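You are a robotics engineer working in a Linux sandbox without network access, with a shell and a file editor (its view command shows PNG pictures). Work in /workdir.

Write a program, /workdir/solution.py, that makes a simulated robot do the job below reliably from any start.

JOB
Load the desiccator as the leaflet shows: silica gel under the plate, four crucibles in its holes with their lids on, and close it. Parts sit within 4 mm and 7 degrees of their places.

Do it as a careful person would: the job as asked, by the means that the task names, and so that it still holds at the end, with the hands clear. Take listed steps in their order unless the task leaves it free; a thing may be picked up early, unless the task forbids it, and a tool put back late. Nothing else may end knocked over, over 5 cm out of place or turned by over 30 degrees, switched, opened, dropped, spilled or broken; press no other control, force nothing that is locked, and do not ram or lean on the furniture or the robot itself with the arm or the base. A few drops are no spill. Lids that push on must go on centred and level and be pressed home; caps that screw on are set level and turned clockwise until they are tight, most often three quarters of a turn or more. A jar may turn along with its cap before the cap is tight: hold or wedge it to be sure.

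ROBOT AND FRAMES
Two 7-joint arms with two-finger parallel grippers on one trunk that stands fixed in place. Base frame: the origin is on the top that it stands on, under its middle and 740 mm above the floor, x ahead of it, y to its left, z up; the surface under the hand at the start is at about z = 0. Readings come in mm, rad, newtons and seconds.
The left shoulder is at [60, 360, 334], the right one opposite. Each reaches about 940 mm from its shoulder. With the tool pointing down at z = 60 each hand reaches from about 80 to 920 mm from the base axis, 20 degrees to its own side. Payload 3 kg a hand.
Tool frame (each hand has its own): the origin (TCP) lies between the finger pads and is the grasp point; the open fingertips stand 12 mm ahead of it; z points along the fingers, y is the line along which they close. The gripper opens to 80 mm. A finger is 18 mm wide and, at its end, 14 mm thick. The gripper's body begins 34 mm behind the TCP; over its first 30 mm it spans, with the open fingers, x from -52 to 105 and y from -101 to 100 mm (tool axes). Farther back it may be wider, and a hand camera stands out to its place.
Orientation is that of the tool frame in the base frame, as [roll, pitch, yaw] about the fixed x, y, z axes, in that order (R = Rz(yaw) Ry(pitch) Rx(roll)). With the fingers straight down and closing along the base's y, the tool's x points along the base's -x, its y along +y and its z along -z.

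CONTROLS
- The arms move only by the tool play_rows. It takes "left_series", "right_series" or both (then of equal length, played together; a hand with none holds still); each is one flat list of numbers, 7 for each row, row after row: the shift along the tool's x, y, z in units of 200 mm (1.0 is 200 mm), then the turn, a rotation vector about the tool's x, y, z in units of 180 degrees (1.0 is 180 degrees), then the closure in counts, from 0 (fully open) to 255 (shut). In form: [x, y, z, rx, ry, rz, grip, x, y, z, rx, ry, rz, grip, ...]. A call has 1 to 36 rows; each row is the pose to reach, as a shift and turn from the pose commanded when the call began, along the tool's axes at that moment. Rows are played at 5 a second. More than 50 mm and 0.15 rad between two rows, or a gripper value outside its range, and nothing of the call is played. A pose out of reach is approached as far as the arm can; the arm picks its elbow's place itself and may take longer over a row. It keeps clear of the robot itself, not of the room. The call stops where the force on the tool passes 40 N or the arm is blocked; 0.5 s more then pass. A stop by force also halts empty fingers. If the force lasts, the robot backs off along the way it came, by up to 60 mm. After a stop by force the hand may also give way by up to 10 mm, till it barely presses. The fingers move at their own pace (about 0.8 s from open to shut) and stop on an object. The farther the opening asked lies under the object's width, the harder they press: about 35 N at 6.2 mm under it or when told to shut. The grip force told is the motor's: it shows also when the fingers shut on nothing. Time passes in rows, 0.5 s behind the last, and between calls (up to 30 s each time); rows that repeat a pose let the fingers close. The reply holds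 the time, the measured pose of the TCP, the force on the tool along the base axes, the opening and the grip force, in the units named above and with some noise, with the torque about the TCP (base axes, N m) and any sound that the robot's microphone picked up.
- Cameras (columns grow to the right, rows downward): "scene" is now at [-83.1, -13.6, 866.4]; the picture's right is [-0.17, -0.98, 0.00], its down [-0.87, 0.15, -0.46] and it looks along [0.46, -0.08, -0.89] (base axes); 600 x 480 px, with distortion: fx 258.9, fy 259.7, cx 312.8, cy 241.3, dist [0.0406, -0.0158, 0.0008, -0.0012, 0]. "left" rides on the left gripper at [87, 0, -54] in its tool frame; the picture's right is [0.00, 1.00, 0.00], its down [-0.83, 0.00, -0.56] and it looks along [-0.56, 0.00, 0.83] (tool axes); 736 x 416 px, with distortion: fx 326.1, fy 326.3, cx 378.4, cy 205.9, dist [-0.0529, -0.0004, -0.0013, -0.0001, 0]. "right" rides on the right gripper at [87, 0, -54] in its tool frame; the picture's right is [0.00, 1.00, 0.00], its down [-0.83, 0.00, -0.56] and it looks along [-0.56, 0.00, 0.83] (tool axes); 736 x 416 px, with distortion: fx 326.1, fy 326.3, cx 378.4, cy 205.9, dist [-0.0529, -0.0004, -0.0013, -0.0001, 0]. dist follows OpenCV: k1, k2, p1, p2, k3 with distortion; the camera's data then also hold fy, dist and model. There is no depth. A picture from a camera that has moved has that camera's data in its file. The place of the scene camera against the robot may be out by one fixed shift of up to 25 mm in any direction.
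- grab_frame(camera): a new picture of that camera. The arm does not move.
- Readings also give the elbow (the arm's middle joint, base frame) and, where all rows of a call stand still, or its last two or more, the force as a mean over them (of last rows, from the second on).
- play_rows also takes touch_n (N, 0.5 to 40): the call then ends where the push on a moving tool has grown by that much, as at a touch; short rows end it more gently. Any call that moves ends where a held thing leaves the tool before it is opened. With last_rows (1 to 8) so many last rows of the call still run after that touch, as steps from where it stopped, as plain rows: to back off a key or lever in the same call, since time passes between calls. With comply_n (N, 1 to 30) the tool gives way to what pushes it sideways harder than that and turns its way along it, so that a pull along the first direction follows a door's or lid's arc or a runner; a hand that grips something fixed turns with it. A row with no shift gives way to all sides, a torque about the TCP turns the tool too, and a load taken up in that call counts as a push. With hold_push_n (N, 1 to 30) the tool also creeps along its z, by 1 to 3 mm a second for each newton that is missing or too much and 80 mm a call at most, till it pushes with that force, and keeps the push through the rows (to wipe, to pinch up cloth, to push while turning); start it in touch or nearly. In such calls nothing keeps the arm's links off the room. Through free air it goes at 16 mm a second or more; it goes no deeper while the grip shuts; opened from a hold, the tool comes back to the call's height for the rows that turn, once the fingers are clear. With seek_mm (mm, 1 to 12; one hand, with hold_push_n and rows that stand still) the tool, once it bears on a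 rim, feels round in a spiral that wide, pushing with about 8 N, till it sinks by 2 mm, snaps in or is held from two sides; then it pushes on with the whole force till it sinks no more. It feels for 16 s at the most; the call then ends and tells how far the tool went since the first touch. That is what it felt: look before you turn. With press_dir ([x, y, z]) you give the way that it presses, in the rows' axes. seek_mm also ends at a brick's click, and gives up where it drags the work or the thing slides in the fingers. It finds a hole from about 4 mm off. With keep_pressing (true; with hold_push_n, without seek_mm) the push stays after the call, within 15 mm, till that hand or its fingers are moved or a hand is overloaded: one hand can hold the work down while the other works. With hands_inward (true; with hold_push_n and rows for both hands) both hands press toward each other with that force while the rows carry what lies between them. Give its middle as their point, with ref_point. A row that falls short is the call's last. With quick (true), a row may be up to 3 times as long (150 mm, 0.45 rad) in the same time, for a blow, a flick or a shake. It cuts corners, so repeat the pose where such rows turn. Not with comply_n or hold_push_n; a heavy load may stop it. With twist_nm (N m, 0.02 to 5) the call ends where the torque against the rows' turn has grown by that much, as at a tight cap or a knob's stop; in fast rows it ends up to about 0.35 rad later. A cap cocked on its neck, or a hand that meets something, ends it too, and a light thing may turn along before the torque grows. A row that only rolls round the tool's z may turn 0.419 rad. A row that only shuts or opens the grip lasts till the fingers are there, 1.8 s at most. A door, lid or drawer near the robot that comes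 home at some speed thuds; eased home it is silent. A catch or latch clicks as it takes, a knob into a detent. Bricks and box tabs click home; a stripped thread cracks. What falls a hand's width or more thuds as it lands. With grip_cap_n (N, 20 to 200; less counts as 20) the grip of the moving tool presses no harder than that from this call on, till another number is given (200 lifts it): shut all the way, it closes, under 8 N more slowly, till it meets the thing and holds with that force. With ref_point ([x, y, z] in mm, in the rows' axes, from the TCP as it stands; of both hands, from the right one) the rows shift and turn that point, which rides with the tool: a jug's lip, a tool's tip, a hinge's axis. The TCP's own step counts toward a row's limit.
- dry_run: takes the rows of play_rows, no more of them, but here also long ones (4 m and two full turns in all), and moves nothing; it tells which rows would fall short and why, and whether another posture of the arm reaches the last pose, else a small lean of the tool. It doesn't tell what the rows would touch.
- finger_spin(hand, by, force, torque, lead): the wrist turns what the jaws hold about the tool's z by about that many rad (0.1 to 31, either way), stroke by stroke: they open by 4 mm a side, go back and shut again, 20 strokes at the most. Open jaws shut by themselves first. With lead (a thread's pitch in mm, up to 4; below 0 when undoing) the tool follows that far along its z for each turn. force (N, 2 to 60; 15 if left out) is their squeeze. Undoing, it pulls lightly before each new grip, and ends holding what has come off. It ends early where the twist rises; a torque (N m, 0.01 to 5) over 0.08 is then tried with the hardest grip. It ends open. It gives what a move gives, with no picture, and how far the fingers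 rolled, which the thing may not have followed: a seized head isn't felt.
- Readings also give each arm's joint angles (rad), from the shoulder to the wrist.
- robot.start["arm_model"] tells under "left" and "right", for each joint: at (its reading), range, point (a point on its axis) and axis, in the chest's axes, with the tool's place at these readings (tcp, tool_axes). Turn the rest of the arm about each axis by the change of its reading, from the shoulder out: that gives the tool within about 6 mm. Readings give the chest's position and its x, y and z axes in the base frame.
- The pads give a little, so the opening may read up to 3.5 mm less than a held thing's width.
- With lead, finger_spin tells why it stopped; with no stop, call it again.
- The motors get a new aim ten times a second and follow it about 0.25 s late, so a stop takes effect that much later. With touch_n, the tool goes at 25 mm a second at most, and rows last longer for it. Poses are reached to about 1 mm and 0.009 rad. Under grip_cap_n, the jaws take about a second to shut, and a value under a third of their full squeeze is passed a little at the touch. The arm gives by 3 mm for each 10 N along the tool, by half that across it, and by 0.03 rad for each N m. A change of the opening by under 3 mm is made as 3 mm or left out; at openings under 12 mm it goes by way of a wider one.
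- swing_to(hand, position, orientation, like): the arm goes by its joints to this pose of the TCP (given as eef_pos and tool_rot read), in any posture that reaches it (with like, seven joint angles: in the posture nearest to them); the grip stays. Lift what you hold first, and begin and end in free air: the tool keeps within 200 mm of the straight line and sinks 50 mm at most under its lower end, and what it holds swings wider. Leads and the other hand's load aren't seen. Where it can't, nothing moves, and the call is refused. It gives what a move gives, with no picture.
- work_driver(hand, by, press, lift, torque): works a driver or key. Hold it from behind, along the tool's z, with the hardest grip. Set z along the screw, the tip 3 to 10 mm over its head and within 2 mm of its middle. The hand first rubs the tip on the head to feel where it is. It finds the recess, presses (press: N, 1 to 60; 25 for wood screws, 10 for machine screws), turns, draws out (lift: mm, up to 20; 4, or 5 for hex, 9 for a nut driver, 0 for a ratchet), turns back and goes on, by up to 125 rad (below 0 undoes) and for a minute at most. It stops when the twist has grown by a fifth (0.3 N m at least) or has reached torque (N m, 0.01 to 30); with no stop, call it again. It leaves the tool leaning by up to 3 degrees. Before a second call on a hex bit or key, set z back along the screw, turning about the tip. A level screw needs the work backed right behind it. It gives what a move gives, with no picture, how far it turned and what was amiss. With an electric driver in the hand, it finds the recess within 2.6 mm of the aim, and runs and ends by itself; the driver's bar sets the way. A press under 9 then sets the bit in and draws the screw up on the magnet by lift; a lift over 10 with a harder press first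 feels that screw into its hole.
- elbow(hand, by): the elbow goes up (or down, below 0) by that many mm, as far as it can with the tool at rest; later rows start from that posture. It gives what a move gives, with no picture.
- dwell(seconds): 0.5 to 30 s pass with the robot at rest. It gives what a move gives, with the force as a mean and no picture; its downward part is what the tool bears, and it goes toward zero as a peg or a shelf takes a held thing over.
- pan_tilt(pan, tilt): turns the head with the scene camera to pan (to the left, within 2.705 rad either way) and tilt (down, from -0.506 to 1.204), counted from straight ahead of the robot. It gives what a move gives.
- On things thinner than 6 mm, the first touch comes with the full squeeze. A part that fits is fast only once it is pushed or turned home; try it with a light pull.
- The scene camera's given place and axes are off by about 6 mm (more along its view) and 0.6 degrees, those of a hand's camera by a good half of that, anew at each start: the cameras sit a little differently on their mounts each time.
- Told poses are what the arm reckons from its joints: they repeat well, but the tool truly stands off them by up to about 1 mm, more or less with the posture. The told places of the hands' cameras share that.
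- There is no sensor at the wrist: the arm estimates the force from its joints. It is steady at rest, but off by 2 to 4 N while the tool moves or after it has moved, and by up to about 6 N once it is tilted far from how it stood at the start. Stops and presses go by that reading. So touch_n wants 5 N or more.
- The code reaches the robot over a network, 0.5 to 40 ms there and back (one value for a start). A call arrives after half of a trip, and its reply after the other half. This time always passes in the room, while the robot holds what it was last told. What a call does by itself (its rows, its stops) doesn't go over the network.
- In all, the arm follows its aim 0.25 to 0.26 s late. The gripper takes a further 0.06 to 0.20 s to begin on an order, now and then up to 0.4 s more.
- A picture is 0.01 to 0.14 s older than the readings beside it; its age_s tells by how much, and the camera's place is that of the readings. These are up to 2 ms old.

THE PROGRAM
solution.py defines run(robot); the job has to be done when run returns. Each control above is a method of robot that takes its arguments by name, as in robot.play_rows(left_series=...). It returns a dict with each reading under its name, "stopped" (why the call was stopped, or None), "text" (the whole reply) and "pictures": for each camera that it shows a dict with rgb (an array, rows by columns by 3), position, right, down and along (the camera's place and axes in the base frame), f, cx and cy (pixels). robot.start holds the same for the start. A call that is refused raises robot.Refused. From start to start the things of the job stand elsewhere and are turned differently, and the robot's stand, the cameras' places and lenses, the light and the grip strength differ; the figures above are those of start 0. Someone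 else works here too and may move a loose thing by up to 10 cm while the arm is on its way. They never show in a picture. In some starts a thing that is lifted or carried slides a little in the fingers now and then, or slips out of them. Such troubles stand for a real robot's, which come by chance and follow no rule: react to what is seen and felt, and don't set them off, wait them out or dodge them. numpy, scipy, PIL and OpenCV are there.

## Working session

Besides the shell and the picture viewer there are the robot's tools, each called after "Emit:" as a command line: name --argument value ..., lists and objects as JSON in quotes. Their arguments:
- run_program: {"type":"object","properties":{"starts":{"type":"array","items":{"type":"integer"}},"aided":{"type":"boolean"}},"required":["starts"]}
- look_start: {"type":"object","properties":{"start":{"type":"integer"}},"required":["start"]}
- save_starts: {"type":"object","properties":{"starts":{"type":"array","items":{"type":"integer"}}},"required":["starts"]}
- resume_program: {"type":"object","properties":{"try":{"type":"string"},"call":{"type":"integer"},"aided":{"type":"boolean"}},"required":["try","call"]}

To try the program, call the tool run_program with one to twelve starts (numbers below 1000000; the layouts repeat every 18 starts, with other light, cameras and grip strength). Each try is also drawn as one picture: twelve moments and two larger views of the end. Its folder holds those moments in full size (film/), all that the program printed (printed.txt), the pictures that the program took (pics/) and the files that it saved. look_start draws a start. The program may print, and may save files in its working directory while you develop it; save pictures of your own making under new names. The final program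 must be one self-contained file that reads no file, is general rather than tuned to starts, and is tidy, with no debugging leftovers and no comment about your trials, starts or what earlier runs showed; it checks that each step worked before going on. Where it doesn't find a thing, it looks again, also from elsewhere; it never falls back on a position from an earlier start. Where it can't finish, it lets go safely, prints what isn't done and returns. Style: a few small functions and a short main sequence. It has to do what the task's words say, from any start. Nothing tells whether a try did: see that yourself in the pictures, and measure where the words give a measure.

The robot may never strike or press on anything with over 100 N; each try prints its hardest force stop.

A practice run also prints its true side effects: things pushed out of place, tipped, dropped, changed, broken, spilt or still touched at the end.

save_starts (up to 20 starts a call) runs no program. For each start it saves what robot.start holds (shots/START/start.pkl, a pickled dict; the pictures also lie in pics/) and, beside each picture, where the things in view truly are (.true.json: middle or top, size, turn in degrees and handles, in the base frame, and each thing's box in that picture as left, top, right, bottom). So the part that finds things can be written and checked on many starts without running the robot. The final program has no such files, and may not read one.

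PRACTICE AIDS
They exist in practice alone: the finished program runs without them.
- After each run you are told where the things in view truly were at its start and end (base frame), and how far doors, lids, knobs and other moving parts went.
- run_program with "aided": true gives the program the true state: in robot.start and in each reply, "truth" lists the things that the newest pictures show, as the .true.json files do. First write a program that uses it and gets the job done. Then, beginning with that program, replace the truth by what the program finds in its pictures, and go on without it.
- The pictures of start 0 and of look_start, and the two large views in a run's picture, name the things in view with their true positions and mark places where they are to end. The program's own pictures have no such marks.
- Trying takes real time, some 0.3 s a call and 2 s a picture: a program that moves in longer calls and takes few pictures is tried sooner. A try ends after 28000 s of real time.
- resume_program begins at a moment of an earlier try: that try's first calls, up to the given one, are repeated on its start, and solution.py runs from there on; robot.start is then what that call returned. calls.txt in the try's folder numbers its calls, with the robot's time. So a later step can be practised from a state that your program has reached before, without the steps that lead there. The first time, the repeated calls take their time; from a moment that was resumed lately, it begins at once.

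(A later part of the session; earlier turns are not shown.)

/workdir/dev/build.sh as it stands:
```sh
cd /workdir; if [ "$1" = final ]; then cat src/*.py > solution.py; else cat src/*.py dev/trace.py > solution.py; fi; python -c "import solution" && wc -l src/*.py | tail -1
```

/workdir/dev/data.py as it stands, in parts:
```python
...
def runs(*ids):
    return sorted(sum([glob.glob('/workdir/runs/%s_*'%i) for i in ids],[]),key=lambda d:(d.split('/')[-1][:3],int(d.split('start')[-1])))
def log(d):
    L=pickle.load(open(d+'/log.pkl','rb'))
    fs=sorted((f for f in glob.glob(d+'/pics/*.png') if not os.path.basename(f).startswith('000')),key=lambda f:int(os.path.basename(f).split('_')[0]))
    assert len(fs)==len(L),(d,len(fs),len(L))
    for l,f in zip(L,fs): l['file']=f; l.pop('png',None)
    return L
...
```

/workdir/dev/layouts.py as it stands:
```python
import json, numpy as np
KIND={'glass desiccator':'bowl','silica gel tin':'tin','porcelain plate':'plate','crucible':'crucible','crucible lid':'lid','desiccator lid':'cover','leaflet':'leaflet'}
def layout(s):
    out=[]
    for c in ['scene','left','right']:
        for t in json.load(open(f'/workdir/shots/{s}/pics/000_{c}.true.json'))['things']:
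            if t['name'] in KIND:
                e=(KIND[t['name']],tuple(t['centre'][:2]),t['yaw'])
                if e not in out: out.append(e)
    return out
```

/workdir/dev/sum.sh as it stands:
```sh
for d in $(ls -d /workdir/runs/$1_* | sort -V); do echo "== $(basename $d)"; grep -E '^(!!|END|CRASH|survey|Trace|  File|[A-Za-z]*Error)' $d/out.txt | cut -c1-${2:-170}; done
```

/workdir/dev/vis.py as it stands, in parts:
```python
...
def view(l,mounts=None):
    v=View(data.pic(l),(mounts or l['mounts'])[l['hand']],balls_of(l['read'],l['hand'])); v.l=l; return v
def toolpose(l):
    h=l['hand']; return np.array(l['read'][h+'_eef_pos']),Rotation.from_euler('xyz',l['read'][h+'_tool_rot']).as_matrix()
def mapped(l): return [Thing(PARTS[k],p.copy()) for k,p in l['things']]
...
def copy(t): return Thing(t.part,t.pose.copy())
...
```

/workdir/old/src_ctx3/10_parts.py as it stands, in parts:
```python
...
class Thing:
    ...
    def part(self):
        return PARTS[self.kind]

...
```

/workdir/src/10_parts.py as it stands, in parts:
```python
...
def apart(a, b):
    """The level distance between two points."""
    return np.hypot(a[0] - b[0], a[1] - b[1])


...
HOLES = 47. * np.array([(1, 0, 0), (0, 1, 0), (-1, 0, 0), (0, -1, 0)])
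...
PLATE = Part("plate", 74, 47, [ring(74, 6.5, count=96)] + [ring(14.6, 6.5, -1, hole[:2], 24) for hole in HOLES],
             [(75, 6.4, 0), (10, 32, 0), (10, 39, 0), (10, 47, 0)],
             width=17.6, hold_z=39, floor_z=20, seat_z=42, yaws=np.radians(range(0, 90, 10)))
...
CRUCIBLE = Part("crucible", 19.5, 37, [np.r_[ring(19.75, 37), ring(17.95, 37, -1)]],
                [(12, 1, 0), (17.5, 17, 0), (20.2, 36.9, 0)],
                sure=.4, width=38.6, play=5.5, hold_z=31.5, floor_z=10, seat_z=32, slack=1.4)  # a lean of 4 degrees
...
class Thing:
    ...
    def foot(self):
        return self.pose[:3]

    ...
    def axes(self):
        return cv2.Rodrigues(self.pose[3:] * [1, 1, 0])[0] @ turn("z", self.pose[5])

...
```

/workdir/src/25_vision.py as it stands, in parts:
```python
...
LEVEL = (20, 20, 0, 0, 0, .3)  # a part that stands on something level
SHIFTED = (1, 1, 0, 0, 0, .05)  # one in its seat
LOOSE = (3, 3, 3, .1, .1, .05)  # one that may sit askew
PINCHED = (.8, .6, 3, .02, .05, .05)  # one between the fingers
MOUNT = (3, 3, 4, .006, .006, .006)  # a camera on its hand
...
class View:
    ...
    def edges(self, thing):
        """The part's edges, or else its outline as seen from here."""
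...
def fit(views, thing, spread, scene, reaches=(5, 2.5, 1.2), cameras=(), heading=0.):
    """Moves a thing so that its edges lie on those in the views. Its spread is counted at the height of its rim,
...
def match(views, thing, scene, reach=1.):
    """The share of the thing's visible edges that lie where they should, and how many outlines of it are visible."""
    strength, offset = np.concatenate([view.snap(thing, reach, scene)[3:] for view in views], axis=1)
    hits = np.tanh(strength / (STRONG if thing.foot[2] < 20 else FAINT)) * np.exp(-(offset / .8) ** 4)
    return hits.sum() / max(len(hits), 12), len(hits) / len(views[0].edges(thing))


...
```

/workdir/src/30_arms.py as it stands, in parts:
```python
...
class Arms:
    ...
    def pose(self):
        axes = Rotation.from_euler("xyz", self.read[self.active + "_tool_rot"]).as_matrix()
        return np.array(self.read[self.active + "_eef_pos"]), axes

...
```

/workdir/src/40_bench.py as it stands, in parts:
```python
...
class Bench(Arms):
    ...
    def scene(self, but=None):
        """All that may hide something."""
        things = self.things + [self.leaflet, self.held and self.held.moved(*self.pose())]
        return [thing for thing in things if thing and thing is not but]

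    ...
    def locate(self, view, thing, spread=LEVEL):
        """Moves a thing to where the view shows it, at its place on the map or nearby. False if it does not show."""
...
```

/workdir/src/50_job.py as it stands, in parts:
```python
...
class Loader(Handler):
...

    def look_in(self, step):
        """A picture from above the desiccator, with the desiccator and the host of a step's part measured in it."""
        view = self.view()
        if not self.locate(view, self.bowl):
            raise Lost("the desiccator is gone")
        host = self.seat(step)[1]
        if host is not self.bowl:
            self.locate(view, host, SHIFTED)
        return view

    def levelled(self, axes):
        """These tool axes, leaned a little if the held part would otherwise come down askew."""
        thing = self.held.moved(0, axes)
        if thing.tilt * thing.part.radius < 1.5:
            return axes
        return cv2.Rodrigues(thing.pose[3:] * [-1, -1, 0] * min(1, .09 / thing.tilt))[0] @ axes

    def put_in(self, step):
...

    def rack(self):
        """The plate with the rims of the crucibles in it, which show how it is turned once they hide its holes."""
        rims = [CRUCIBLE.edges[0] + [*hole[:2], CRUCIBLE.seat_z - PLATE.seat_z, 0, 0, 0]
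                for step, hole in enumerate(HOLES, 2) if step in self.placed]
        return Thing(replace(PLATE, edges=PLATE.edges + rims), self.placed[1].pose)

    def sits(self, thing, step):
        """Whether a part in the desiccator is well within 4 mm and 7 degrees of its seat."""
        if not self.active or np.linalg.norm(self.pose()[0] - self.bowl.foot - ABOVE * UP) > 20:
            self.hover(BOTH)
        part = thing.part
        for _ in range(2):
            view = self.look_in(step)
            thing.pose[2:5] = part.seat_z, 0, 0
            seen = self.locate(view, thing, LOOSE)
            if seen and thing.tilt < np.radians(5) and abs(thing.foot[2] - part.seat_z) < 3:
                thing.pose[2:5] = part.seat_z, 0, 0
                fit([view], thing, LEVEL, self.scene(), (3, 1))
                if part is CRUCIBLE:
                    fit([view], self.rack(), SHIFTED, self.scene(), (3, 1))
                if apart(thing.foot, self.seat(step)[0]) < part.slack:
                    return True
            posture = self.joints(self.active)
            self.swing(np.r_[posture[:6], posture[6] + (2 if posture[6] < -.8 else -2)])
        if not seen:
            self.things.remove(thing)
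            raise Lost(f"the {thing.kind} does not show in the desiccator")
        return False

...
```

```bash
cd /workdir && grep -E 'crucible|plate' runs/029_start114/out.txt | cut -c1-170; python - <<'E'
import sys; sys.path.insert(0,'/workdir/dev')
from vis import *
L=log('/workdir/runs/029_start114')
for i in range(30,50):
    l=L[i]
    if 'look_in' not in l['tag']: continue
    M=mapped(L[i+1]); b=M[0]; p=next(t for t in M if t.kind=='plate'); T={t['name']:t for t in l['truth']}
    print(i,l['tag'][-25:],l['hand'],np.degrees(np.arctan2(toolpose(l)[1][1,0],toolpose(l)[1][0,0])).round(),'bowl',b.foot[:2],T['glass desiccator']['centre'][:2],'plate',(p.foot-b.foot)[:2],np.degrees(p.pose[5]).round(1),T['porcelain plate']['centre'][:2],T['porcelain plate']['yaw'],[(t['centre'][:2],t['tilt']) for t in l['truth'] if t['name']=='crucible' and 40<t['centre'][2]<60])
print()
L=log('/workdir/runs/029_start218'); last=None
for i,l in enumerate(L):
    T={t['name']:t for t in l['truth']}
    if 'glass desiccator' in T:
        s=(T['glass desiccator']['centre'][:2],T['glass desiccator']['yaw'])
        if s!=last: print(i,l['tag'],s)
        last=s
E
cut -c1-150 runs/029_start218/out.txt | head -20
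```

```text
pick plate [430.8 132.3   0. ] l lean 0 w17.6 t112
   lower plate dz 0.9  held [ 0.8 -0.1 41. ] [-0.3  0.1] (array([-0.3, -0.2,  0. ]), 0)
   sits 1 plate [ 0.8 -1.2  0. ] tilt 0 true [ 1. -1.] 0 pic 19
pick crucible [648.5 167.    0. ] l lean -0 w38.1 t140
   lower crucible dz -0.1  held [-1.2 -0.7 34.6] [1.8 1.5] (array([-0.8,  0.3,  1. ]), 1)
   sits 2 crucible [-0.5 -0.2  0. ] tilt 0 true [-0.1 -0.6] 1 pic 23
pick crucible [208.6 156.5   0. ] r lean -0 w38.7 t178
   lower crucible dz 1.5  held [-0.8 -1.9 34.9] [1.9 1.5] (array([ 0.4, -1.6,  0. ]), 1)
   sits 3 crucible [0.1 0.1 0. ] tilt 0 true [-0.3 -0.2] 1 pic 27
pick crucible [377.  325.8   0. ] r lean -0 w38.4 t206
   lower crucible dz 0.1  held [-0.5  1.1 34.4] [0.7 0.5] (array([-0.7, -0.1,  0.3]), 1)
   sits 4 crucible [-0.1 -0.6  0. ] tilt 0 true [-0.8 -0.3] 1 pic 31
pick crucible [214.6 -80.9   0. ] l lean -30 w38.4 t243
   lower crucible dz 0.2  held [-15.    0.5  30.4] [28.2 -0. ] (array([-0.2, -0.1, -0.1]), 0)
pick crucible [440.1  42.4   0. ] l lean -0 w38.1 t265
   lower crucible dz 0.6  held [-1.2 -0.1 34.7] [ 1.3 -0.3] (array([-0.5,  1. ,  0.7]), 0)
   sits 5 crucible [0.2 0.  0. ] tilt 0 true [-0.2 -0.4] 0 pic 38
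!! no sits 2 crucible [1.7 1.6 0. ] tilt 0 true [2.3 1.6] 1 pic 40
pick crucible [ 384.1 -166.5   33.4] l lean -0 w37.8 t305
   lower crucible dz 0.7  held [-1.  -1.5 34.6] [1.9 2.2] (array([-0.6, -1.4, -0.9]), 1)
pick crucible [439.8  38.9   0. ] l lean -0 w38.7 t329
   lower crucible dz 0.6  held [-0.8 -0.4 33.9] [2.  0.8] (array([-1.4,  0.1,  0.1]), 0)
   sits 2 crucible [-0.1 -0.2  0. ] tilt 0 true [ 0.4 -0.2] 2 pic 46
30 load/put_in/look_in right -46.0 bowl [ 348.76 -131.18] [350.0, -130.0] plate [ 1.3  -1.45] -46.5 [352.0, -132.0] -1.0 [([384.0, -166.0], 1), ([386.0, -100.0], 1)]
31 oad/sits:crucible/look_in right -47.0 bowl [ 349.17 -131.29] [350.0, -130.0] plate [ 1.03 -1.3 ] -46.8 [352.0, -132.0] -1.0 [([384.0, -166.0], 1), ([319.0, -98.0], 1), ([385.0, -99.0], 1)]
37 load/put_in/look_in left -135.0 bowl [ 349.91 -130.51] [350.0, -130.0] plate [ 1.13 -1.25] -45.9 [352.0, -132.0] -1.0 [([384.0, -166.0], 1), ([319.0, -98.0], 1), ([385.0, -99.0], 1)]
38 oad/sits:crucible/look_in left -135.0 bowl [ 349.76 -130.57] [350.0, -131.0] plate [ 0.77 -1.87] -46.1 [351.0, -132.0] -1.0 [([317.0, -165.0], 0), ([384.0, -166.0], 1), ([318.0, -99.0], 1), ([385.0, -100.0], 1)]
39 oad/sits:crucible/look_in left -135.0 bowl [ 349.75 -130.6 ] [350.0, -131.0] plate [ 0.76 -1.61] -52.1 [351.0, -132.0] -1.0 [([317.0, -165.0], 0), ([384.0, -166.0], 1), ([318.0, -99.0], 1), ([385.0, -100.0], 1)]
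40 oad/sits:crucible/look_in left 111.0 bowl [ 350.13 -130.87] [350.0, -131.0] plate [ 0.69 -1.95] -49.2 [351.0, -132.0] -1.0 [([317.0, -165.0], 0), ([384.0, -166.0], 1), ([318.0, -99.0], 1), ([385.0, -100.0], 1)]
45 load/put_in/look_in left -50.0 bowl [ 349.96 -130.96] [350.0, -131.0] plate [ 0.54 -1.64] -46.6 [351.0, -133.0] -1.0 [([317.0, -165.0], 0), ([318.0, -99.0], 1), ([385.0, -100.0], 1)]
46 oad/sits:crucible/look_in left -50.0 bowl [ 350.28 -131.01] [351.0, -131.0] plate [ 0.77 -1.98] -46.1 [351.0, -133.0] -1.0 [([317.0, -165.0], 0), ([384.0, -167.0], 2), ([319.0, -99.0], 1), ([385.0, -100.0], 1)]
47 oad/sits:crucible/look_in left -50.0 bowl [ 350.25 -130.94] [351.0, -131.0] plate [ 0.74 -2.01] -46.1 [351.0, -133.0] -1.0 [([317.0, -165.0], 0), ([384.0, -167.0], 2), ([319.0, -99.0], 1), ([385.0, -100.0], 1)]
48 oad/sits:crucible/look_in left -50.0 bowl [ 350.49 -131.28] [351.0, -131.0] plate [ 0.77 -1.97] -46.1 [351.0, -133.0] -1.0 [([317.0, -165.0], 0), ([384.0, -167.0], 2), ([319.0, -99.0], 1), ([385.0, -100.0], 1)]

0 survey ([496.0, -159.0], -68.0)
31 load/sits:crucible/look_in ([494.0, -158.0], -67.0)
35 load/sits:crucible/look_in ([494.0, -160.0], -65.0)
mounts [-4.3  2.6 -1.2 -0.3  0.3  0.1] [ 3.4 -2.   0.4 -0.3  0.5  0.1]
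survey t60 12 pic 11 call 49  []
pick tin [483.5  74.2   0. ] l lean -0 w57.0 t80
   lower tin dz 30.0  held [-0.8 -0.  25.2] [-0.3  0.1] (array([ 2.1,  0.1, -0.4]), 0)
   sits 0 tin [-1.3  1.6  0. ] tilt 0 true [-1.  1.] 0 pic 15
pick plate [258.9 102.2   0. ] r lean 0 w17.8 t114
   lower plate dz 0.2  held [-2.7 -0.1 44.6] [ 0.3 -0.1] (array([-0.5,  0.1,  1. ]), 0)
   sits 1 plate [-0.4  0.3  0. ] tilt 0 true [-1.  0.] 0 pic 19
pick crucible [124.7 130.6   0. ] r lean 0 w38.5 t140
   lower crucible dz 0.0  held [-1.2 -1.5 34.5] [-0.1  0.5] (array([ 1. , -0. ,  0.1]), 0)
   sits 2 crucible [-0.4 -0.   0. ] tilt 0 true [-1.   0.3] 0 pic 23
pick crucible [ 125.6 -204.4    0. ] l lean -0 w37.7 t168
   lower crucible dz 0.2  held [-0.5 -0.4 35.2] [0.1 0.1] (array([1.1, 0.4, 0.1]), 0)
   sits 3 crucible [-0.1 -0.2  0. ] tilt 0 true [-0.4  0.1] 1 pic 27
pick crucible [213.1 -77.    0. ] l lean -0 w37.7 t193
   lower crucible dz 0.1  held [-0.5  0.4 35.4] [ 1.1 -0.3] (array([-1.5,  0.5,  1.1]), 1)
   sits 4 crucible [ 0.1 -0.4  0. ] tilt 0 true [-0.7 -0. ] 1 pic 31
pick crucible [  96.1 -107.5    0. ] l lean -0 w37.7 t222
   lower crucible dz 0.3  held [-1.7  3.5 35. ] [ 1.6 -3.5] (array([-1. , -0.5,  1.3]), 4)
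   sits 5 crucible [ 1.  -0.2  0. ] tilt 0 true [-0.1 -0.5] 3 pic 35
```

```bash
cd /workdir && cat > dev/edit.py <<'E'
def edit(p, pairs):
    p='/workdir/src/'+p; s=open(p).read()
    for a,b in pairs:
        assert s.count(a)==1,(p,a,s.count(a))
        s=s.replace(a,b)
    open(p,'w').write(s)
E
python - <<'E'
import sys; sys.path.insert(0,'/workdir/dev')
from edit import edit
s=open('/workdir/src/50_job.py').read()
rack=s[s.index('    def rack(self):'):s.index('    def sits(self, thing, step):')]
edit('50_job.py',[
(rack,''),
('    def look_in(self, step):',rack+'    def look_in(self, step):'),
('self.locate(view, host, SHIFTED)','self.locate(view, self.rack() if host.part is PLATE else host, SHIFTED)'),
('''                if part is CRUCIBLE:
                    fit([view], self.rack(), SHIFTED, self.scene(), (3, 1))
''',''),
('''        if thing.tilt * thing.part.radius < 1.5:
            return axes
        return cv2.Rodrigues(thing.pose[3:] * [-1, -1, 0] * min(1, .09 / thing.tilt))[0] @ axes
''','''        lean = min(thing.tilt - .7 / thing.part.radius, .085)
        return cv2.Rodrigues(thing.pose[3:] * [-1, -1, 0] * lean / thing.tilt)[0] @ axes if lean > 0 else axes
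'''),
])
edit('25_vision.py',[('PINCHED = (.8, .6, 3, .02, .05, .05)','PINCHED = (.8, .6, 3, .05, .05, .05)')])
E
cat > dev/rack.py <<'E'
import sys; sys.path.insert(0,'/workdir/dev')
from vis import *
R=[]
for d in runs(*sys.argv[1:]):
    L=log(d)
    for i,l in enumerate(L[:-1]):
        if 'sits:crucible' not in l['tag']: continue
        M=mapped(l); v=view(l); b=M[0]; b0=b.foot.copy(); fit([v],b,LEVEL,M)
        for t in M[1:]:
            if t.foot[2]>3: t.foot[:]+=b.foot-b0
        p=next(t for t in M if t.kind=='plate'); C=[t for t in M if t.kind=='crucible' and t.foot[2]>3]
        T=[t for t in l['truth'] if t['name']=='porcelain plate'][0]
        for skip in C[:1]+C[-1:]:
            rims=[CRUCIBLE.edges[0]+[*min(HOLES,key=lambda h:apart(p.foot+p.axes@h,c.foot))[:2],-10,0,0,0] for c in C if c is not skip]
            r=Thing(replace(PLATE,edges=PLATE.edges+rims),p.pose.copy()); fit([v],r,SHIFTED,M); m=match([v],r,M)
            e=(np.degrees(r.pose[5])+45-T['yaw']+45)%90-45; R.append([len(rims),e,*m])
            if abs(e)>1.3 or m[0]<.55: print(d[-12:],i,len(rims),e.round(1),np.round(m,2))
R=np.array(R)
for n in range(4): r=R[R[:,0]==n]; print(n,len(r),r.mean(0),r.std(0),r.min(0))
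E
python dev/rack.py 028 029
```

```text
0 48 [0.   0.14 0.97 0.8 ] [0.   0.31 0.01 0.02] [ 0.   -0.52  0.96  0.76]
1 52 [1.   0.11 0.96 0.78] [0.   0.46 0.03 0.02] [ 1.   -0.91  0.85  0.74]
2 50 [2.   0.09 0.91 0.76] [0.   0.4  0.03 0.02] [ 2.   -0.78  0.82  0.73]
3 196 [ 3.   -0.01  0.88  0.76] [0.   0.32 0.04 0.01] [ 3.   -0.73  0.78  0.73]
```

```bash
cd /workdir && bash dev/build.sh && cp -r src old/src_ctx5b
```

```text
 1164 total
```

Emit:
run_program --starts '[224,225,226,227,228,229,230,231,232,233,234,235]' --aided true

```text
start 224: the program ran to its end; ended at 602 s after 445 calls; force stops 0; side effects: none; picture: runs/030_start224/film.png
truly, at the start (base frame, mm): glass desiccator middle [251.0, -141.0, 46.0], turned -88.0 degrees; silica gel tin middle [182.0, 46.0, 12.0], turned -49.0 degrees; porcelain plate middle [449.0, 113.0, 24.0], turned 178.0 degrees; crucible middle [398.0, -16.0, 19.0], turned 137.0 degrees; crucible lid middle [521.0, -129.0, 12.0], turned -2.0 degrees; crucible middle [611.0, 198.0, 19.0], turned -92.0 degrees; crucible lid middle [423.0, -145.0, 12.0], turned 131.0 degrees; crucible middle [223.0, 174.0, 19.0], turned 64.0 degrees; crucible lid middle [269.0, -374.0, 12.0], turned -91.0 degrees; crucible middle [313.0, 256.0, 19.0], turned 126.0 degrees; crucible lid middle [175.0, -294.0, 12.0], turned 39.0 degrees; desiccator lid middle [441.0, -363.0, 38.0], turned 93.0 degrees; leaflet middle [684.0, -88.0, 133.0], turned -93.0 degrees
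truly, at the end (base frame, mm): glass desiccator middle [264.0, -106.0, 46.0], turned -89.0 degrees; porcelain plate middle [263.0, -107.0, 66.0], turned 91.0 degrees; crucible lid middle [297.0, -139.0, 75.0], turned -151.0 degrees; crucible lid middle [296.0, -73.0, 75.0], turned 148.0 degrees; crucible lid middle [230.0, -75.0, 75.0], turned -105.0 degrees; crucible middle [229.0, -74.0, 50.0], turned -21.0 degrees; crucible lid middle [231.0, -141.0, 75.0], turned -144.0 degrees; desiccator lid middle [264.0, -106.0, 130.0], turned 78.0 degrees
The desiccator is loaded and closed.

start 225: the program ran to its end; ended at 534 s after 393 calls; force stops 0; side effects: none; picture: runs/030_start225/film.png
truly, at the start (base frame, mm): glass desiccator middle [410.0, -64.0, 46.0], turned -178.0 degrees; silica gel tin middle [92.0, -98.0, 12.0], turned -2.0 degrees; porcelain plate middle [435.0, 136.0, 24.0], turned 85.0 degrees; crucible middle [115.0, 27.0, 19.0], turned -165.0 degrees; crucible lid middle [206.0, -116.0, 12.0], turned -39.0 degrees; crucible middle [448.0, 281.0, 19.0], turned 83.0 degrees; crucible lid middle [258.0, -416.0, 12.0], turned -120.0 degrees; crucible middle [330.0, 289.0, 19.0], turned -154.0 degrees; crucible lid middle [393.0, -505.0, 12.0], turned 92.0 degrees; crucible middle [119.0, 118.0, 19.0], turned -112.0 degrees; crucible lid middle [82.0, -182.0, 12.0], turned -170.0 degrees; desiccator lid middle [409.0, -352.0, 38.0], turned 82.0 degrees; leaflet middle [674.0, -25.0, 133.0], turned -89.0 degrees
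truly, at the end (base frame, mm): glass desiccator middle [410.0, -64.0, 46.0], turned -178.0 degrees; porcelain plate middle [412.0, -64.0, 66.0], turned 0.0 degrees; crucible lid middle [445.0, -97.0, 75.0], turned -53.0 degrees; crucible middle [445.0, -31.0, 50.0], turned 172.0 degrees; crucible lid middle [380.0, -97.0, 75.0], turned -118.0 degrees; crucible lid middle [380.0, -33.0, 75.0], turned -44.0 degrees; crucible lid middle [445.0, -32.0, 75.0], turned 113.0 degrees; desiccator lid middle [410.0, -64.0, 130.0], turned -174.0 degrees
The desiccator is loaded and closed.

start 226: the program ran to its end; ended at 483 s after 350 calls; force stops 0; side effects: none; picture: runs/030_start226/film.png
truly, at the start (base frame, mm): glass desiccator middle [341.0, -103.0, 46.0], turned 96.0 degrees; silica gel tin middle [197.0, 65.0, 12.0], turned -82.0 degrees; porcelain plate middle [396.0, 129.0, 24.0], turned -1.0 degrees; crucible middle [522.0, 141.0, 19.0], turned -49.0 degrees; crucible lid middle [128.0, -173.0, 12.0], turned 152.0 degrees; crucible middle [140.0, 184.0, 19.0], turned -60.0 degrees; crucible lid middle [204.0, -301.0, 12.0], turned -83.0 degrees; crucible middle [257.0, 322.0, 19.0], turned -24.0 degrees; crucible lid middle [324.0, -561.0, 12.0], turned 25.0 degrees; crucible middle [369.0, 300.0, 19.0], turned 91.0 degrees; desiccator lid middle [382.0, -362.0, 38.0], turned 111.0 degrees; leaflet middle [633.0, -199.0, 133.0], turned -85.0 degrees
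truly, at the end (base frame, mm): glass desiccator middle [342.0, -103.0, 46.0], turned 96.0 degrees; porcelain plate middle [342.0, -105.0, 66.0], turned -89.0 degrees; crucible middle [375.0, -72.0, 50.0], turned 8.0 degrees; crucible lid middle [376.0, -138.0, 75.0], turned 59.0 degrees; crucible lid middle [309.0, -138.0, 75.0], turned 130.0 degrees; crucible lid middle [374.0, -72.0, 75.0], turned 39.0 degrees; crucible lid middle [308.0, -72.0, 75.0], turned 24.0 degrees; desiccator lid middle [342.0, -103.0, 130.0], turned -99.0 degrees
The desiccator is loaded and closed.

start 227: the program ran to its end; ended at 527 s after 393 calls; force stops 0; side effects: none; picture: runs/030_start227/film.png
truly, at the start (base frame, mm): glass desiccator middle [345.0, -96.0, 46.0], turned 83.0 degrees; silica gel tin middle [100.0, 142.0, 12.0], turned 41.0 degrees; porcelain plate middle [429.0, 123.0, 24.0], turned 95.0 degrees; crucible middle [543.0, -52.0, 19.0], turned -83.0 degrees; crucible lid middle [168.0, -150.0, 12.0], turned 164.0 degrees; crucible middle [361.0, 258.0, 19.0], turned -60.0 degrees; crucible lid middle [283.0, -314.0, 12.0], turned 126.0 degrees; crucible middle [524.0, 310.0, 19.0], turned -97.0 degrees; crucible middle [264.0, 74.0, 19.0], turned 102.0 degrees; crucible lid middle [208.0, -356.0, 12.0], turned 104.0 degrees; desiccator lid middle [455.0, -322.0, 38.0], turned 90.0 degrees; leaflet middle [702.0, -81.0, 133.0], turned -91.0 degrees
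truly, at the end (base frame, mm): glass desiccator middle [345.0, -96.0, 46.0], turned 83.0 degrees; porcelain plate middle [345.0, -97.0, 66.0], turned -1.0 degrees; crucible lid middle [378.0, -131.0, 75.0], turned -93.0 degrees; crucible lid middle [378.0, -65.0, 75.0], turned -42.0 degrees; crucible middle [311.0, -130.0, 50.0], turned 142.0 degrees; crucible lid middle [312.0, -130.0, 75.0], turned -75.0 degrees; crucible lid middle [314.0, -66.0, 75.0], turned -121.0 degrees; desiccator lid middle [346.0, -96.0, 130.0], turned 90.0 degrees
The desiccator is loaded and closed.

start 228: the program ran to its end; ended at 501 s after 355 calls; force stops 0; side effects: none; picture: runs/030_start228/film.png
truly, at the start (base frame, mm): glass desiccator middle [346.0, -177.0, 46.0], turned 89.0 degrees; silica gel tin middle [162.0, -122.0, 12.0], turned -89.0 degrees; porcelain plate middle [488.0, 23.0, 24.0], turned 90.0 degrees; crucible middle [213.0, 18.0, 19.0], turned 24.0 degrees; crucible middle [337.0, -26.0, 19.0], turned 45.0 degrees; crucible lid middle [471.0, -592.0, 12.0], turned 176.0 degrees; crucible middle [165.0, 214.0, 19.0], turned 67.0 degrees; crucible lid middle [315.0, -482.0, 12.0], turned -119.0 degrees; crucible middle [579.0, 146.0, 19.0], turned 171.0 degrees; crucible lid middle [226.0, -321.0, 12.0], turned 8.0 degrees; desiccator lid middle [457.0, -385.0, 38.0], turned 177.0 degrees; leaflet middle [713.0, -124.0, 133.0], turned -92.0 degrees
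truly, at the end (base frame, mm): glass desiccator middle [346.0, -176.0, 46.0], turned 89.0 degrees; porcelain plate middle [347.0, -174.0, 66.0], turned 0.0 degrees; crucible middle [380.0, -141.0, 50.0], turned 158.0 degrees; crucible lid middle [313.0, -205.0, 75.0], turned -58.0 degrees; crucible lid middle [380.0, -207.0, 75.0], turned 164.0 degrees; crucible middle [314.0, -142.0, 51.0], turned 36.0 degrees; crucible lid middle [314.0, -141.0, 75.0], turned 119.0 degrees; crucible lid middle [380.0, -141.0, 75.0], turned 54.0 degrees; desiccator lid middle [347.0, -176.0, 130.0], turned 147.0 degrees
The desiccator is loaded and closed.

start 229: the program ran to its end; ended at 437 s after 325 calls; force stops 0; side effects: none; picture: runs/030_start229/film.png
truly, at the start (base frame, mm): glass desiccator middle [390.0, -39.0, 46.0], turned 94.0 degrees; silica gel tin middle [352.0, 332.0, 12.0], turned 19.0 degrees; porcelain plate middle [468.0, 185.0, 24.0], turned 106.0 degrees; crucible middle [268.0, 209.0, 19.0], turned 100.0 degrees; crucible lid middle [372.0, -454.0, 12.0], turned 20.0 degrees; crucible middle [92.0, 92.0, 19.0], turned 122.0 degrees; crucible lid middle [256.0, -210.0, 12.0], turned -48.0 degrees; crucible middle [472.0, 329.0, 19.0], turned 112.0 degrees; crucible lid middle [183.0, -22.0, 12.0], turned -9.0 degrees; crucible middle [369.0, 437.0, 19.0], turned -33.0 degrees; crucible lid middle [162.0, -274.0, 12.0], turned -28.0 degrees; desiccator lid middle [419.0, -253.0, 38.0], turned -89.0 degrees; leaflet middle [706.0, 69.0, 133.0], turned -96.0 degrees
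truly, at the end (base frame, mm): glass desiccator middle [390.0, -39.0, 46.0], turned 94.0 degrees; porcelain plate middle [390.0, -40.0, 66.0], turned -1.0 degrees; crucible lid middle [424.0, -8.0, 75.0], turned 121.0 degrees; crucible middle [356.0, -73.0, 51.0], turned -44.0 degrees; crucible lid middle [358.0, -7.0, 75.0], turned -82.0 degrees; crucible lid middle [422.0, -73.0, 75.0], turned 80.0 degrees; crucible middle [357.0, -6.0, 50.0], turned 21.0 degrees; crucible lid middle [356.0, -72.0, 75.0], turned 151.0 degrees; desiccator lid middle [391.0, -40.0, 130.0], turned -89.0 degrees
The desiccator is loaded and closed.

start 230: the program ran to its end; ended at 449 s after 346 calls; force stops 0; side effects: none; picture: runs/030_start230/film.png
truly, at the start (base frame, mm): glass desiccator middle [370.0, -154.0, 46.0], turned 5.0 degrees; silica gel tin middle [141.0, 63.0, 12.0], turned -46.0 degrees; porcelain plate middle [468.0, 117.0, 24.0], turned 127.0 degrees; crucible middle [505.0, 322.0, 19.0], turned -126.0 degrees; crucible middle [203.0, -39.0, 19.0], turned 69.0 degrees; crucible lid middle [190.0, -136.0, 12.0], turned 99.0 degrees; crucible middle [230.0, 142.0, 19.0], turned -153.0 degrees; crucible lid middle [158.0, -230.0, 12.0], turned -64.0 degrees; crucible middle [262.0, 39.0, 19.0], turned -34.0 degrees; crucible lid middle [257.0, -511.0, 12.0], turned -90.0 degrees; desiccator lid middle [410.0, -406.0, 38.0], turned 93.0 degrees; leaflet middle [697.0, -116.0, 133.0], turned -91.0 degrees
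truly, at the end (base frame, mm): glass desiccator middle [370.0, -154.0, 46.0], turned 5.0 degrees; porcelain plate middle [370.0, -153.0, 66.0], turned 0.0 degrees; crucible middle [403.0, -120.0, 50.0], turned 112.0 degrees; crucible lid middle [337.0, -185.0, 75.0], turned 121.0 degrees; crucible lid middle [403.0, -185.0, 75.0], turned -155.0 degrees; crucible lid middle [402.0, -120.0, 75.0], turned -50.0 degrees; crucible lid middle [337.0, -120.0, 75.0], turned 165.0 degrees; desiccator lid middle [371.0, -154.0, 130.0], turned -147.0 degrees
The desiccator is loaded and closed.

start 231: the program ran to its end; ended at 448 s after 318 calls; force stops 0; side effects: none; picture: runs/030_start231/film.png
truly, at the start (base frame, mm): glass desiccator middle [285.0, -141.0, 46.0], turned 91.0 degrees; silica gel tin middle [101.0, -50.0, 12.0], turned -52.0 degrees; porcelain plate middle [379.0, 54.0, 24.0], turned 93.0 degrees; crucible middle [251.0, 135.0, 19.0], turned -114.0 degrees; crucible lid middle [125.0, -148.0, 12.0], turned -136.0 degrees; crucible middle [600.0, 167.0, 19.0], turned 48.0 degrees; crucible lid middle [303.0, -547.0, 12.0], turned 118.0 degrees; crucible middle [338.0, 281.0, 19.0], turned -19.0 degrees; crucible lid middle [216.0, -335.0, 12.0], turned 97.0 degrees; crucible middle [132.0, 120.0, 19.0], turned 36.0 degrees; desiccator lid middle [391.0, -375.0, 38.0], turned 75.0 degrees; leaflet middle [644.0, -144.0, 133.0], turned -87.0 degrees
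truly, at the end (base frame, mm): glass desiccator middle [285.0, -141.0, 46.0], turned 91.0 degrees; porcelain plate middle [286.0, -140.0, 66.0], turned 0.0 degrees; crucible middle [253.0, -106.0, 51.0], turned -146.0 degrees; crucible lid middle [319.0, -173.0, 75.0], turned 31.0 degrees; crucible lid middle [399.0, 1.0, 12.0], turned -32.0 degrees; crucible middle [320.0, -107.0, 51.0], turned -140.0 degrees; crucible lid middle [216.0, -335.0, 12.0], turned 97.0 degrees; crucible middle [253.0, -173.0, 51.0], turned -102.0 degrees; crucible lid middle [167.0, -427.0, 12.0], turned -69.0 degrees; desiccator lid middle [391.0, -375.0, 38.0], turned 75.0 degrees
Stopped: no arm gets there. Not in place: lid, lid, lid, cover.

start 232: the program ran to its end; ended at 426 s after 318 calls; force stops 0; side effects: none; picture: runs/030_start232/film.png
truly, at the start (base frame, mm): glass desiccator middle [333.0, -101.0, 46.0], turned 94.0 degrees; silica gel tin middle [117.0, -51.0, 12.0], turned -99.0 degrees; porcelain plate middle [527.0, 242.0, 24.0], turned 40.0 degrees; crucible middle [557.0, -152.0, 19.0], turned -94.0 degrees; crucible lid middle [299.0, 45.0, 12.0], turned -163.0 degrees; crucible middle [176.0, 218.0, 19.0], turned -143.0 degrees; crucible lid middle [143.0, -226.0, 12.0], turned 94.0 degrees; crucible middle [414.0, 59.0, 19.0], turned -20.0 degrees; crucible lid middle [186.0, -146.0, 12.0], turned -17.0 degrees; crucible middle [330.0, 188.0, 19.0], turned 66.0 degrees; crucible lid middle [509.0, -547.0, 12.0], turned 8.0 degrees; desiccator lid middle [448.0, -331.0, 38.0], turned 96.0 degrees; leaflet middle [706.0, -203.0, 133.0], turned -90.0 degrees
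truly, at the end (base frame, mm): glass desiccator middle [333.0, -102.0, 46.0], turned 93.0 degrees; porcelain plate middle [334.0, -104.0, 66.0], turned -1.0 degrees; crucible middle [367.0, -71.0, 50.0], turned 97.0 degrees; crucible lid middle [367.0, -73.0, 75.0], turned -3.0 degrees; crucible lid middle [303.0, -71.0, 75.0], turned 143.0 degrees; crucible lid middle [301.0, -138.0, 75.0], turned 44.0 degrees; crucible lid middle [366.0, -138.0, 75.0], turned -27.0 degrees; desiccator lid middle [333.0, -102.0, 130.0], turned 96.0 degrees
The desiccator is loaded and closed.

start 233: the program ran to its end; ended at 453 s after 335 calls; force stops 0; side effects: none; picture: runs/030_start233/film.png
truly, at the start (base frame, mm): glass desiccator middle [358.0, -78.0, 46.0], turned -13.0 degrees; silica gel tin middle [148.0, 134.0, 12.0], turned -87.0 degrees; porcelain plate middle [500.0, 209.0, 24.0], turned -92.0 degrees; crucible middle [350.0, 434.0, 19.0], turned 79.0 degrees; crucible lid middle [85.0, -210.0, 12.0], turned 30.0 degrees; crucible middle [315.0, 353.0, 19.0], turned -3.0 degrees; crucible lid middle [525.0, -55.0, 12.0], turned -51.0 degrees; crucible middle [194.0, 273.0, 19.0], turned 164.0 degrees; crucible lid middle [135.0, -119.0, 12.0], turned -87.0 degrees; crucible middle [588.0, 378.0, 19.0], turned 139.0 degrees; crucible lid middle [348.0, -468.0, 12.0], turned -148.0 degrees; desiccator lid middle [555.0, -445.0, 38.0], turned -180.0 degrees; leaflet middle [706.0, 26.0, 133.0], turned -94.0 degrees
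truly, at the end (base frame, mm): glass desiccator middle [358.0, -78.0, 46.0], turned -13.0 degrees; silica gel tin middle [357.0, -79.0, 18.0], turned -87.0 degrees; porcelain plate middle [359.0, -77.0, 66.0], turned 179.0 degrees; crucible middle [327.0, -43.0, 51.0], turned -138.0 degrees; crucible lid middle [326.0, -108.0, 75.0], turned -135.0 degrees; crucible middle [392.0, -111.0, 51.0], turned 12.0 degrees; crucible lid middle [392.0, -44.0, 75.0], turned -37.0 degrees; crucible middle [326.0, -110.0, 51.0], turned 89.0 degrees; crucible lid middle [392.0, -110.0, 75.0], turned -115.0 degrees; crucible middle [393.0, -44.0, 50.0], turned -159.0 degrees; crucible lid middle [327.0, -44.0, 75.0], turned -152.0 degrees; desiccator lid middle [358.0, -78.0, 130.0], turned -180.0 degrees
The desiccator is loaded and closed.

start 234: the program ran to its end; ended at 532 s after 381 calls; force stops 0; side effects: none; picture: runs/030_start234/film.png
truly, at the start (base frame, mm): glass desiccator middle [354.0, -130.0, 46.0], turned 90.0 degrees; silica gel tin middle [500.0, -183.0, 12.0], turned -169.0 degrees; porcelain plate middle [409.0, 69.0, 24.0], turned 16.0 degrees; crucible middle [465.0, 332.0, 19.0], turned -85.0 degrees; crucible lid middle [98.0, -243.0, 12.0], turned -106.0 degrees; crucible middle [182.0, -22.0, 19.0], turned 146.0 degrees; crucible lid middle [181.0, -153.0, 12.0], turned 132.0 degrees; crucible middle [696.0, 93.0, 19.0], turned -38.0 degrees; crucible lid middle [417.0, -547.0, 12.0], turned 61.0 degrees; crucible middle [390.0, 217.0, 19.0], turned 111.0 degrees; desiccator lid middle [401.0, -343.0, 38.0], turned 82.0 degrees; leaflet middle [694.0, -199.0, 133.0], turned -93.0 degrees
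truly, at the end (base frame, mm): glass desiccator middle [353.0, -131.0, 46.0], turned 91.0 degrees; porcelain plate middle [352.0, -132.0, 66.0], turned -90.0 degrees; crucible lid middle [318.0, -166.0, 75.0], turned -31.0 degrees; crucible lid middle [384.0, -165.0, 75.0], turned -35.0 degrees; crucible middle [319.0, -165.0, 50.0], turned 83.0 degrees; crucible lid middle [386.0, -99.0, 75.0], turned 151.0 degrees; crucible middle [318.0, -99.0, 50.0], turned 158.0 degrees; crucible lid middle [318.0, -100.0, 75.0], turned 131.0 degrees; desiccator lid middle [355.0, -131.0, 130.0], turned 82.0 degrees
The desiccator is loaded and closed.

start 235: the program ran to its end; ended at 528 s after 390 calls; force stops 0; side effects: none; picture: runs/030_start235/film.png
truly, at the start (base frame, mm): glass desiccator middle [367.0, -39.0, 46.0], turned 97.0 degrees; silica gel tin middle [150.0, 70.0, 12.0], turned 70.0 degrees; porcelain plate middle [463.0, 191.0, 24.0], turned 123.0 degrees; crucible middle [188.0, 157.0, 19.0], turned 2.0 degrees; crucible lid middle [177.0, -99.0, 12.0], turned -138.0 degrees; crucible middle [272.0, 311.0, 19.0], turned -144.0 degrees; crucible lid middle [304.0, -482.0, 12.0], turned -14.0 degrees; crucible middle [481.0, 349.0, 19.0], turned 78.0 degrees; crucible lid middle [198.0, -270.0, 12.0], turned 66.0 degrees; crucible middle [459.0, 417.0, 19.0], turned -11.0 degrees; crucible lid middle [322.0, -263.0, 12.0], turned -85.0 degrees; desiccator lid middle [455.0, -265.0, 38.0], turned 90.0 degrees; leaflet middle [694.0, -118.0, 133.0], turned -86.0 degrees; reagent bottle middle [925.0, -492.0, 139.0], turned -102.0 degrees
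truly, at the end (base frame, mm): glass desiccator middle [367.0, -39.0, 46.0], turned 97.0 degrees; porcelain plate middle [366.0, -39.0, 66.0], turned -2.0 degrees; crucible lid middle [400.0, -7.0, 75.0], turned -65.0 degrees; crucible lid middle [335.0, -4.0, 75.0], turned -45.0 degrees; crucible lid middle [398.0, -73.0, 75.0], turned -42.0 degrees; crucible middle [335.0, -4.0, 51.0], turned -32.0 degrees; crucible lid middle [333.0, -70.0, 75.0], turned -4.0 degrees; desiccator lid middle [367.0, -38.0, 130.0], turned 90.0 degrees
The desiccator is loaded and closed.
```

```bash
cd /workdir; bash dev/sum.sh 030 200 | grep -v '^survey t.* 12 pic 11' | sed 's/ real .*//'; grep -h 'sits . crucible' runs/030_*/out.txt | awk '{print $(NF-2)}' | sort | uniq -c
```

```text
== 030_start224
!! no sits 0 tin [-2.4 -2.7  0. ] tilt 0 true [-2. -3.] 0 pic 16
!! centred [-0.1 -0.2  6. ]
!! slid [ 266.8 -105.5    0. ] [ 264.2 -105.2    0. ] (array([0.2, 0.8, 0. ]), 0)
!! made room lid [ 175.4 -294.4    0. ]
!! no sits 6 lid [-1.  -3.4  0. ] tilt 0 true [ 1. -1.] 0 pic 74
END placed 11 t602
== 030_start225
!! no sits 0 tin [-10.6  -1.2   0. ] tilt 0 true [-11.  -2.] 0 pic 16
!! centred [ 1.1 -0.8  6. ]
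END placed 11 t534
== 030_start226
!! close_in lid [ 128.7 -171.2    0. ] None pic 40
!! close_in lid [ 137.9 -102.1    0. ] None pic 41
!! Refused it found no way there; nothing moved load/put_in/reach/call [ 485.1 -533.   200.8] t320 pic 47 call 230
END placed 11 t483
== 030_start227
!! no sits 0 tin [-3.8 -6.3  0. ] tilt 0 true [-4. -6.] 0 pic 16
!! centred [-1.  -0.8  6. ]
!! close_in crucible [209.2  55.7   0. ] None pic 37
END placed 11 t527
== 030_start228
END placed 11 t501
== 030_start229
!! close_in tin [349.6 278.3   0. ] None pic 13
END placed 11 t437
== 030_start230
!! Refused it found no way there; nothing moved load/put_in/reach/call [142.1  62.7 146. ] t86 pic 13 call 61
!! Refused it found no way there; nothing moved load/put_in/reach/call [142.1  62.7 146. ] t86 pic 13 call 62
!! close_in crucible [487.7 248.    0. ] None pic 25
END placed 11 t449
== 030_start231
!! no sits 0 tin [ 0.9 -4.3  0. ] tilt 0 true [ 1. -5.] 0 pic 19
!! centred [ 0.6 -1.3  6. ]
!! Refused it found no way there; nothing moved load/put_in/reach/call [424.9 -54.1 219.3] t429 pic 57 call 305
!! Refused it found no way there; nothing moved load/put_in/reach/call [424.9 -54.1 219.3] t429 pic 57 call 306
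!! Stuck no arm gets there load/put_in/reach [424.9 -54.1 219.3] t429 pic 57 call 306
END placed 7 t448
== 030_start232
END placed 11 t426
== 030_start233
!! close_in crucible [406.5 438.9   0. ] None pic 29
!! close_in crucible [446.4 440.6   0. ] None pic 30
END placed 11 t453
== 030_start234
!! close_in lid [198.4 -99.6   0. ] None pic 43
END placed 11 t532
== 030_start235
!! no sits 4 crucible [1.2 0.7 0. ] tilt 0 true [ 0.6 -0.8] 4 pic 32
END placed 11 t528
     11 0
     29 1
      4 2
      2 3
      3 4
```

```bash
cd /workdir && tail -12 runs/030_start231/out.txt | cut -c1-170; awk '$2>405' runs/030_start231/calls.txt | tr '\n' ';'; cat dev/plan.py; for r in 028 029 030; do grep -h 'sits . crucible' runs/${r}_*/out.txt | awk '{print $(NF-2)}' | sort | uniq -c | tr '\n' ' '; echo; done
```

```text
pick crucible [400.6   1.6   0. ] l lean -0 w38.1 t359
   lower crucible dz 0.6  held [-0.6  0.2 34.1] [0.3 0.2] (array([ 0.8,  1. , -0.6]), 0)
   sits 5 crucible [0.4 0.4 0. ] tilt 0 true [0.4 0.1] 2 pic 48
pick lid [ 124.8 -147.5    0. ] l lean -0 w10.9 t389
   lower lid dz -0.1  held [-1.1 -0.1 24.2] [1.8 0.2] (array([0.2, 0.1, 0.1]), 0)
   sits 6 lid [-0.4  0.7  0. ] tilt 0 true [0. 0.] 0 pic 55
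pick lid [ 305.6 -547.9    0. ] r lean -0 w10.9 t426
!! Refused it found no way there; nothing moved load/put_in/reach/call [424.9 -54.1 219.3] t429 pic 57 call 305
!! Refused it found no way there; nothing moved load/put_in/reach/call [424.9 -54.1 219.3] t429 pic 57 call 306
!! Stuck no arm gets there load/put_in/reach [424.9 -54.1 219.3] t429 pic 57 call 306
   lower lid dz 0.2  held [ 1.5  1.1 25.9] [ 2.  -0.4] (array([0.1, 1. , 2.5]), 0)
END placed 7 t448 real 493 cpu 28 {'play_rows': 199, 'swing_to': 186, 'dry_run': 6, 'pic': 51} pics 59
289 405.8 s play_rows;290 405.8 s grab_frame;291 409.6 s swing_to;292 411.6 s swing_to;293 413.5 s swing_to;294 415.5 s swing_to;295 417.9 s swing_to;296 417.9 s dry_run;297 419.2 s play_rows;298 419.2 s grab_frame;299 420.7 s play_rows;300 420.8 s grab_frame;301 422.5 s play_rows;302 424.7 s play_rows;303 426.4 s play_rows;304 429.4 s swing_to;305 432.1 s swing_to;306 434.3 s swing_to;307 434.3 s dry_run;308 434.3 s grab_frame;309 435.6 s play_rows;310 437.3 s play_rows;311 438.6 s play_rows;312 439.8 s play_rows;313 441.9 s play_rows;314 444.1 s swing_to;315 446.3 s swing_to;316 448.5 s swing_to;import sys,pickle,time,types,glob; sys.path[:0]=['/workdir/dev']
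exec(''.join(open(f).read() for f in sorted(glob.glob('/workdir/src/*.py'))))
from layouts import layout

PARTS={p.kind:p for p in (LEAFLET,BOWL,COVER,PLATE,TIN,CRUCIBLE,LID)}; PARTS.update({'%s/%.0f'%(p.kind,np.degrees(p.fallen)):p for p in sum(FALLEN,[])})
def upright(k,foot,yaw=0.): return standing(PARTS[k],foot,yaw)
np.set_printoptions(precision=1,suppress=True,linewidth=170)
def make(s):
    st=pickle.load(open(f'/workdir/shots/{s}/start.pkl','rb'))
    A=Loader(types.SimpleNamespace(start=st))
    for k,p,y in layout(s):
        if k=='leaflet':
            a=np.radians(y+90); A.leaflet=upright(k,np.r_[np.array(p)-96.5*np.array([np.cos(a),np.sin(a)]),0],a)
        else:
            A.things.append(upright(k,[*p,0]))
            if k=='bowl': A.bowl=A.things[-1]
    for h in HANDS: A.read[h+'_joint angles']=REST
    return A
if __name__=='__main__':
  for s in map(int,sys.argv[1:]):
    A=make(s); out=[]
    for kind in ('tin','plate','crucible','lid','cover'):
        for t in [t for t in A.things if t.kind==kind]:
            r=next(A.ranked(BOTH,grasp_ways(t),t.part.width+22,[t]),None)
            out.append('%s(%d,%d):'%(kind[:2],*t.foot[:2])+('BLOCKED' if not r else '%.0f%s'%(r[0],r[1][0])))
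        A.things=[t for t in A.things if t.kind!=kind]
    print(s,'bowl',A.bowl.foot[:2],len(out),' '.join(out),flush=True)
def from_log(l):
    A=Loader(types.SimpleNamespace(start=l['read'])); A.things=[Thing(PARTS[k],p.copy()) for k,p in l['things']]
    A.bowl=next(t for t in A.things if t.kind=='bowl'); A.leaflet=Thing(LEAFLET,l['leaflet']); A.active=l['hand']; A.held=l['held'] and Thing(PARTS[l['held'][0]],l['held'][1]); A.mounts=l['mounts']
    return A
     21 0      23 1       3 2       1 4       1 6 
     16 0      26 1       3 2       5 3 
     11 0      29 1       4 2       2 3       3 4 
```

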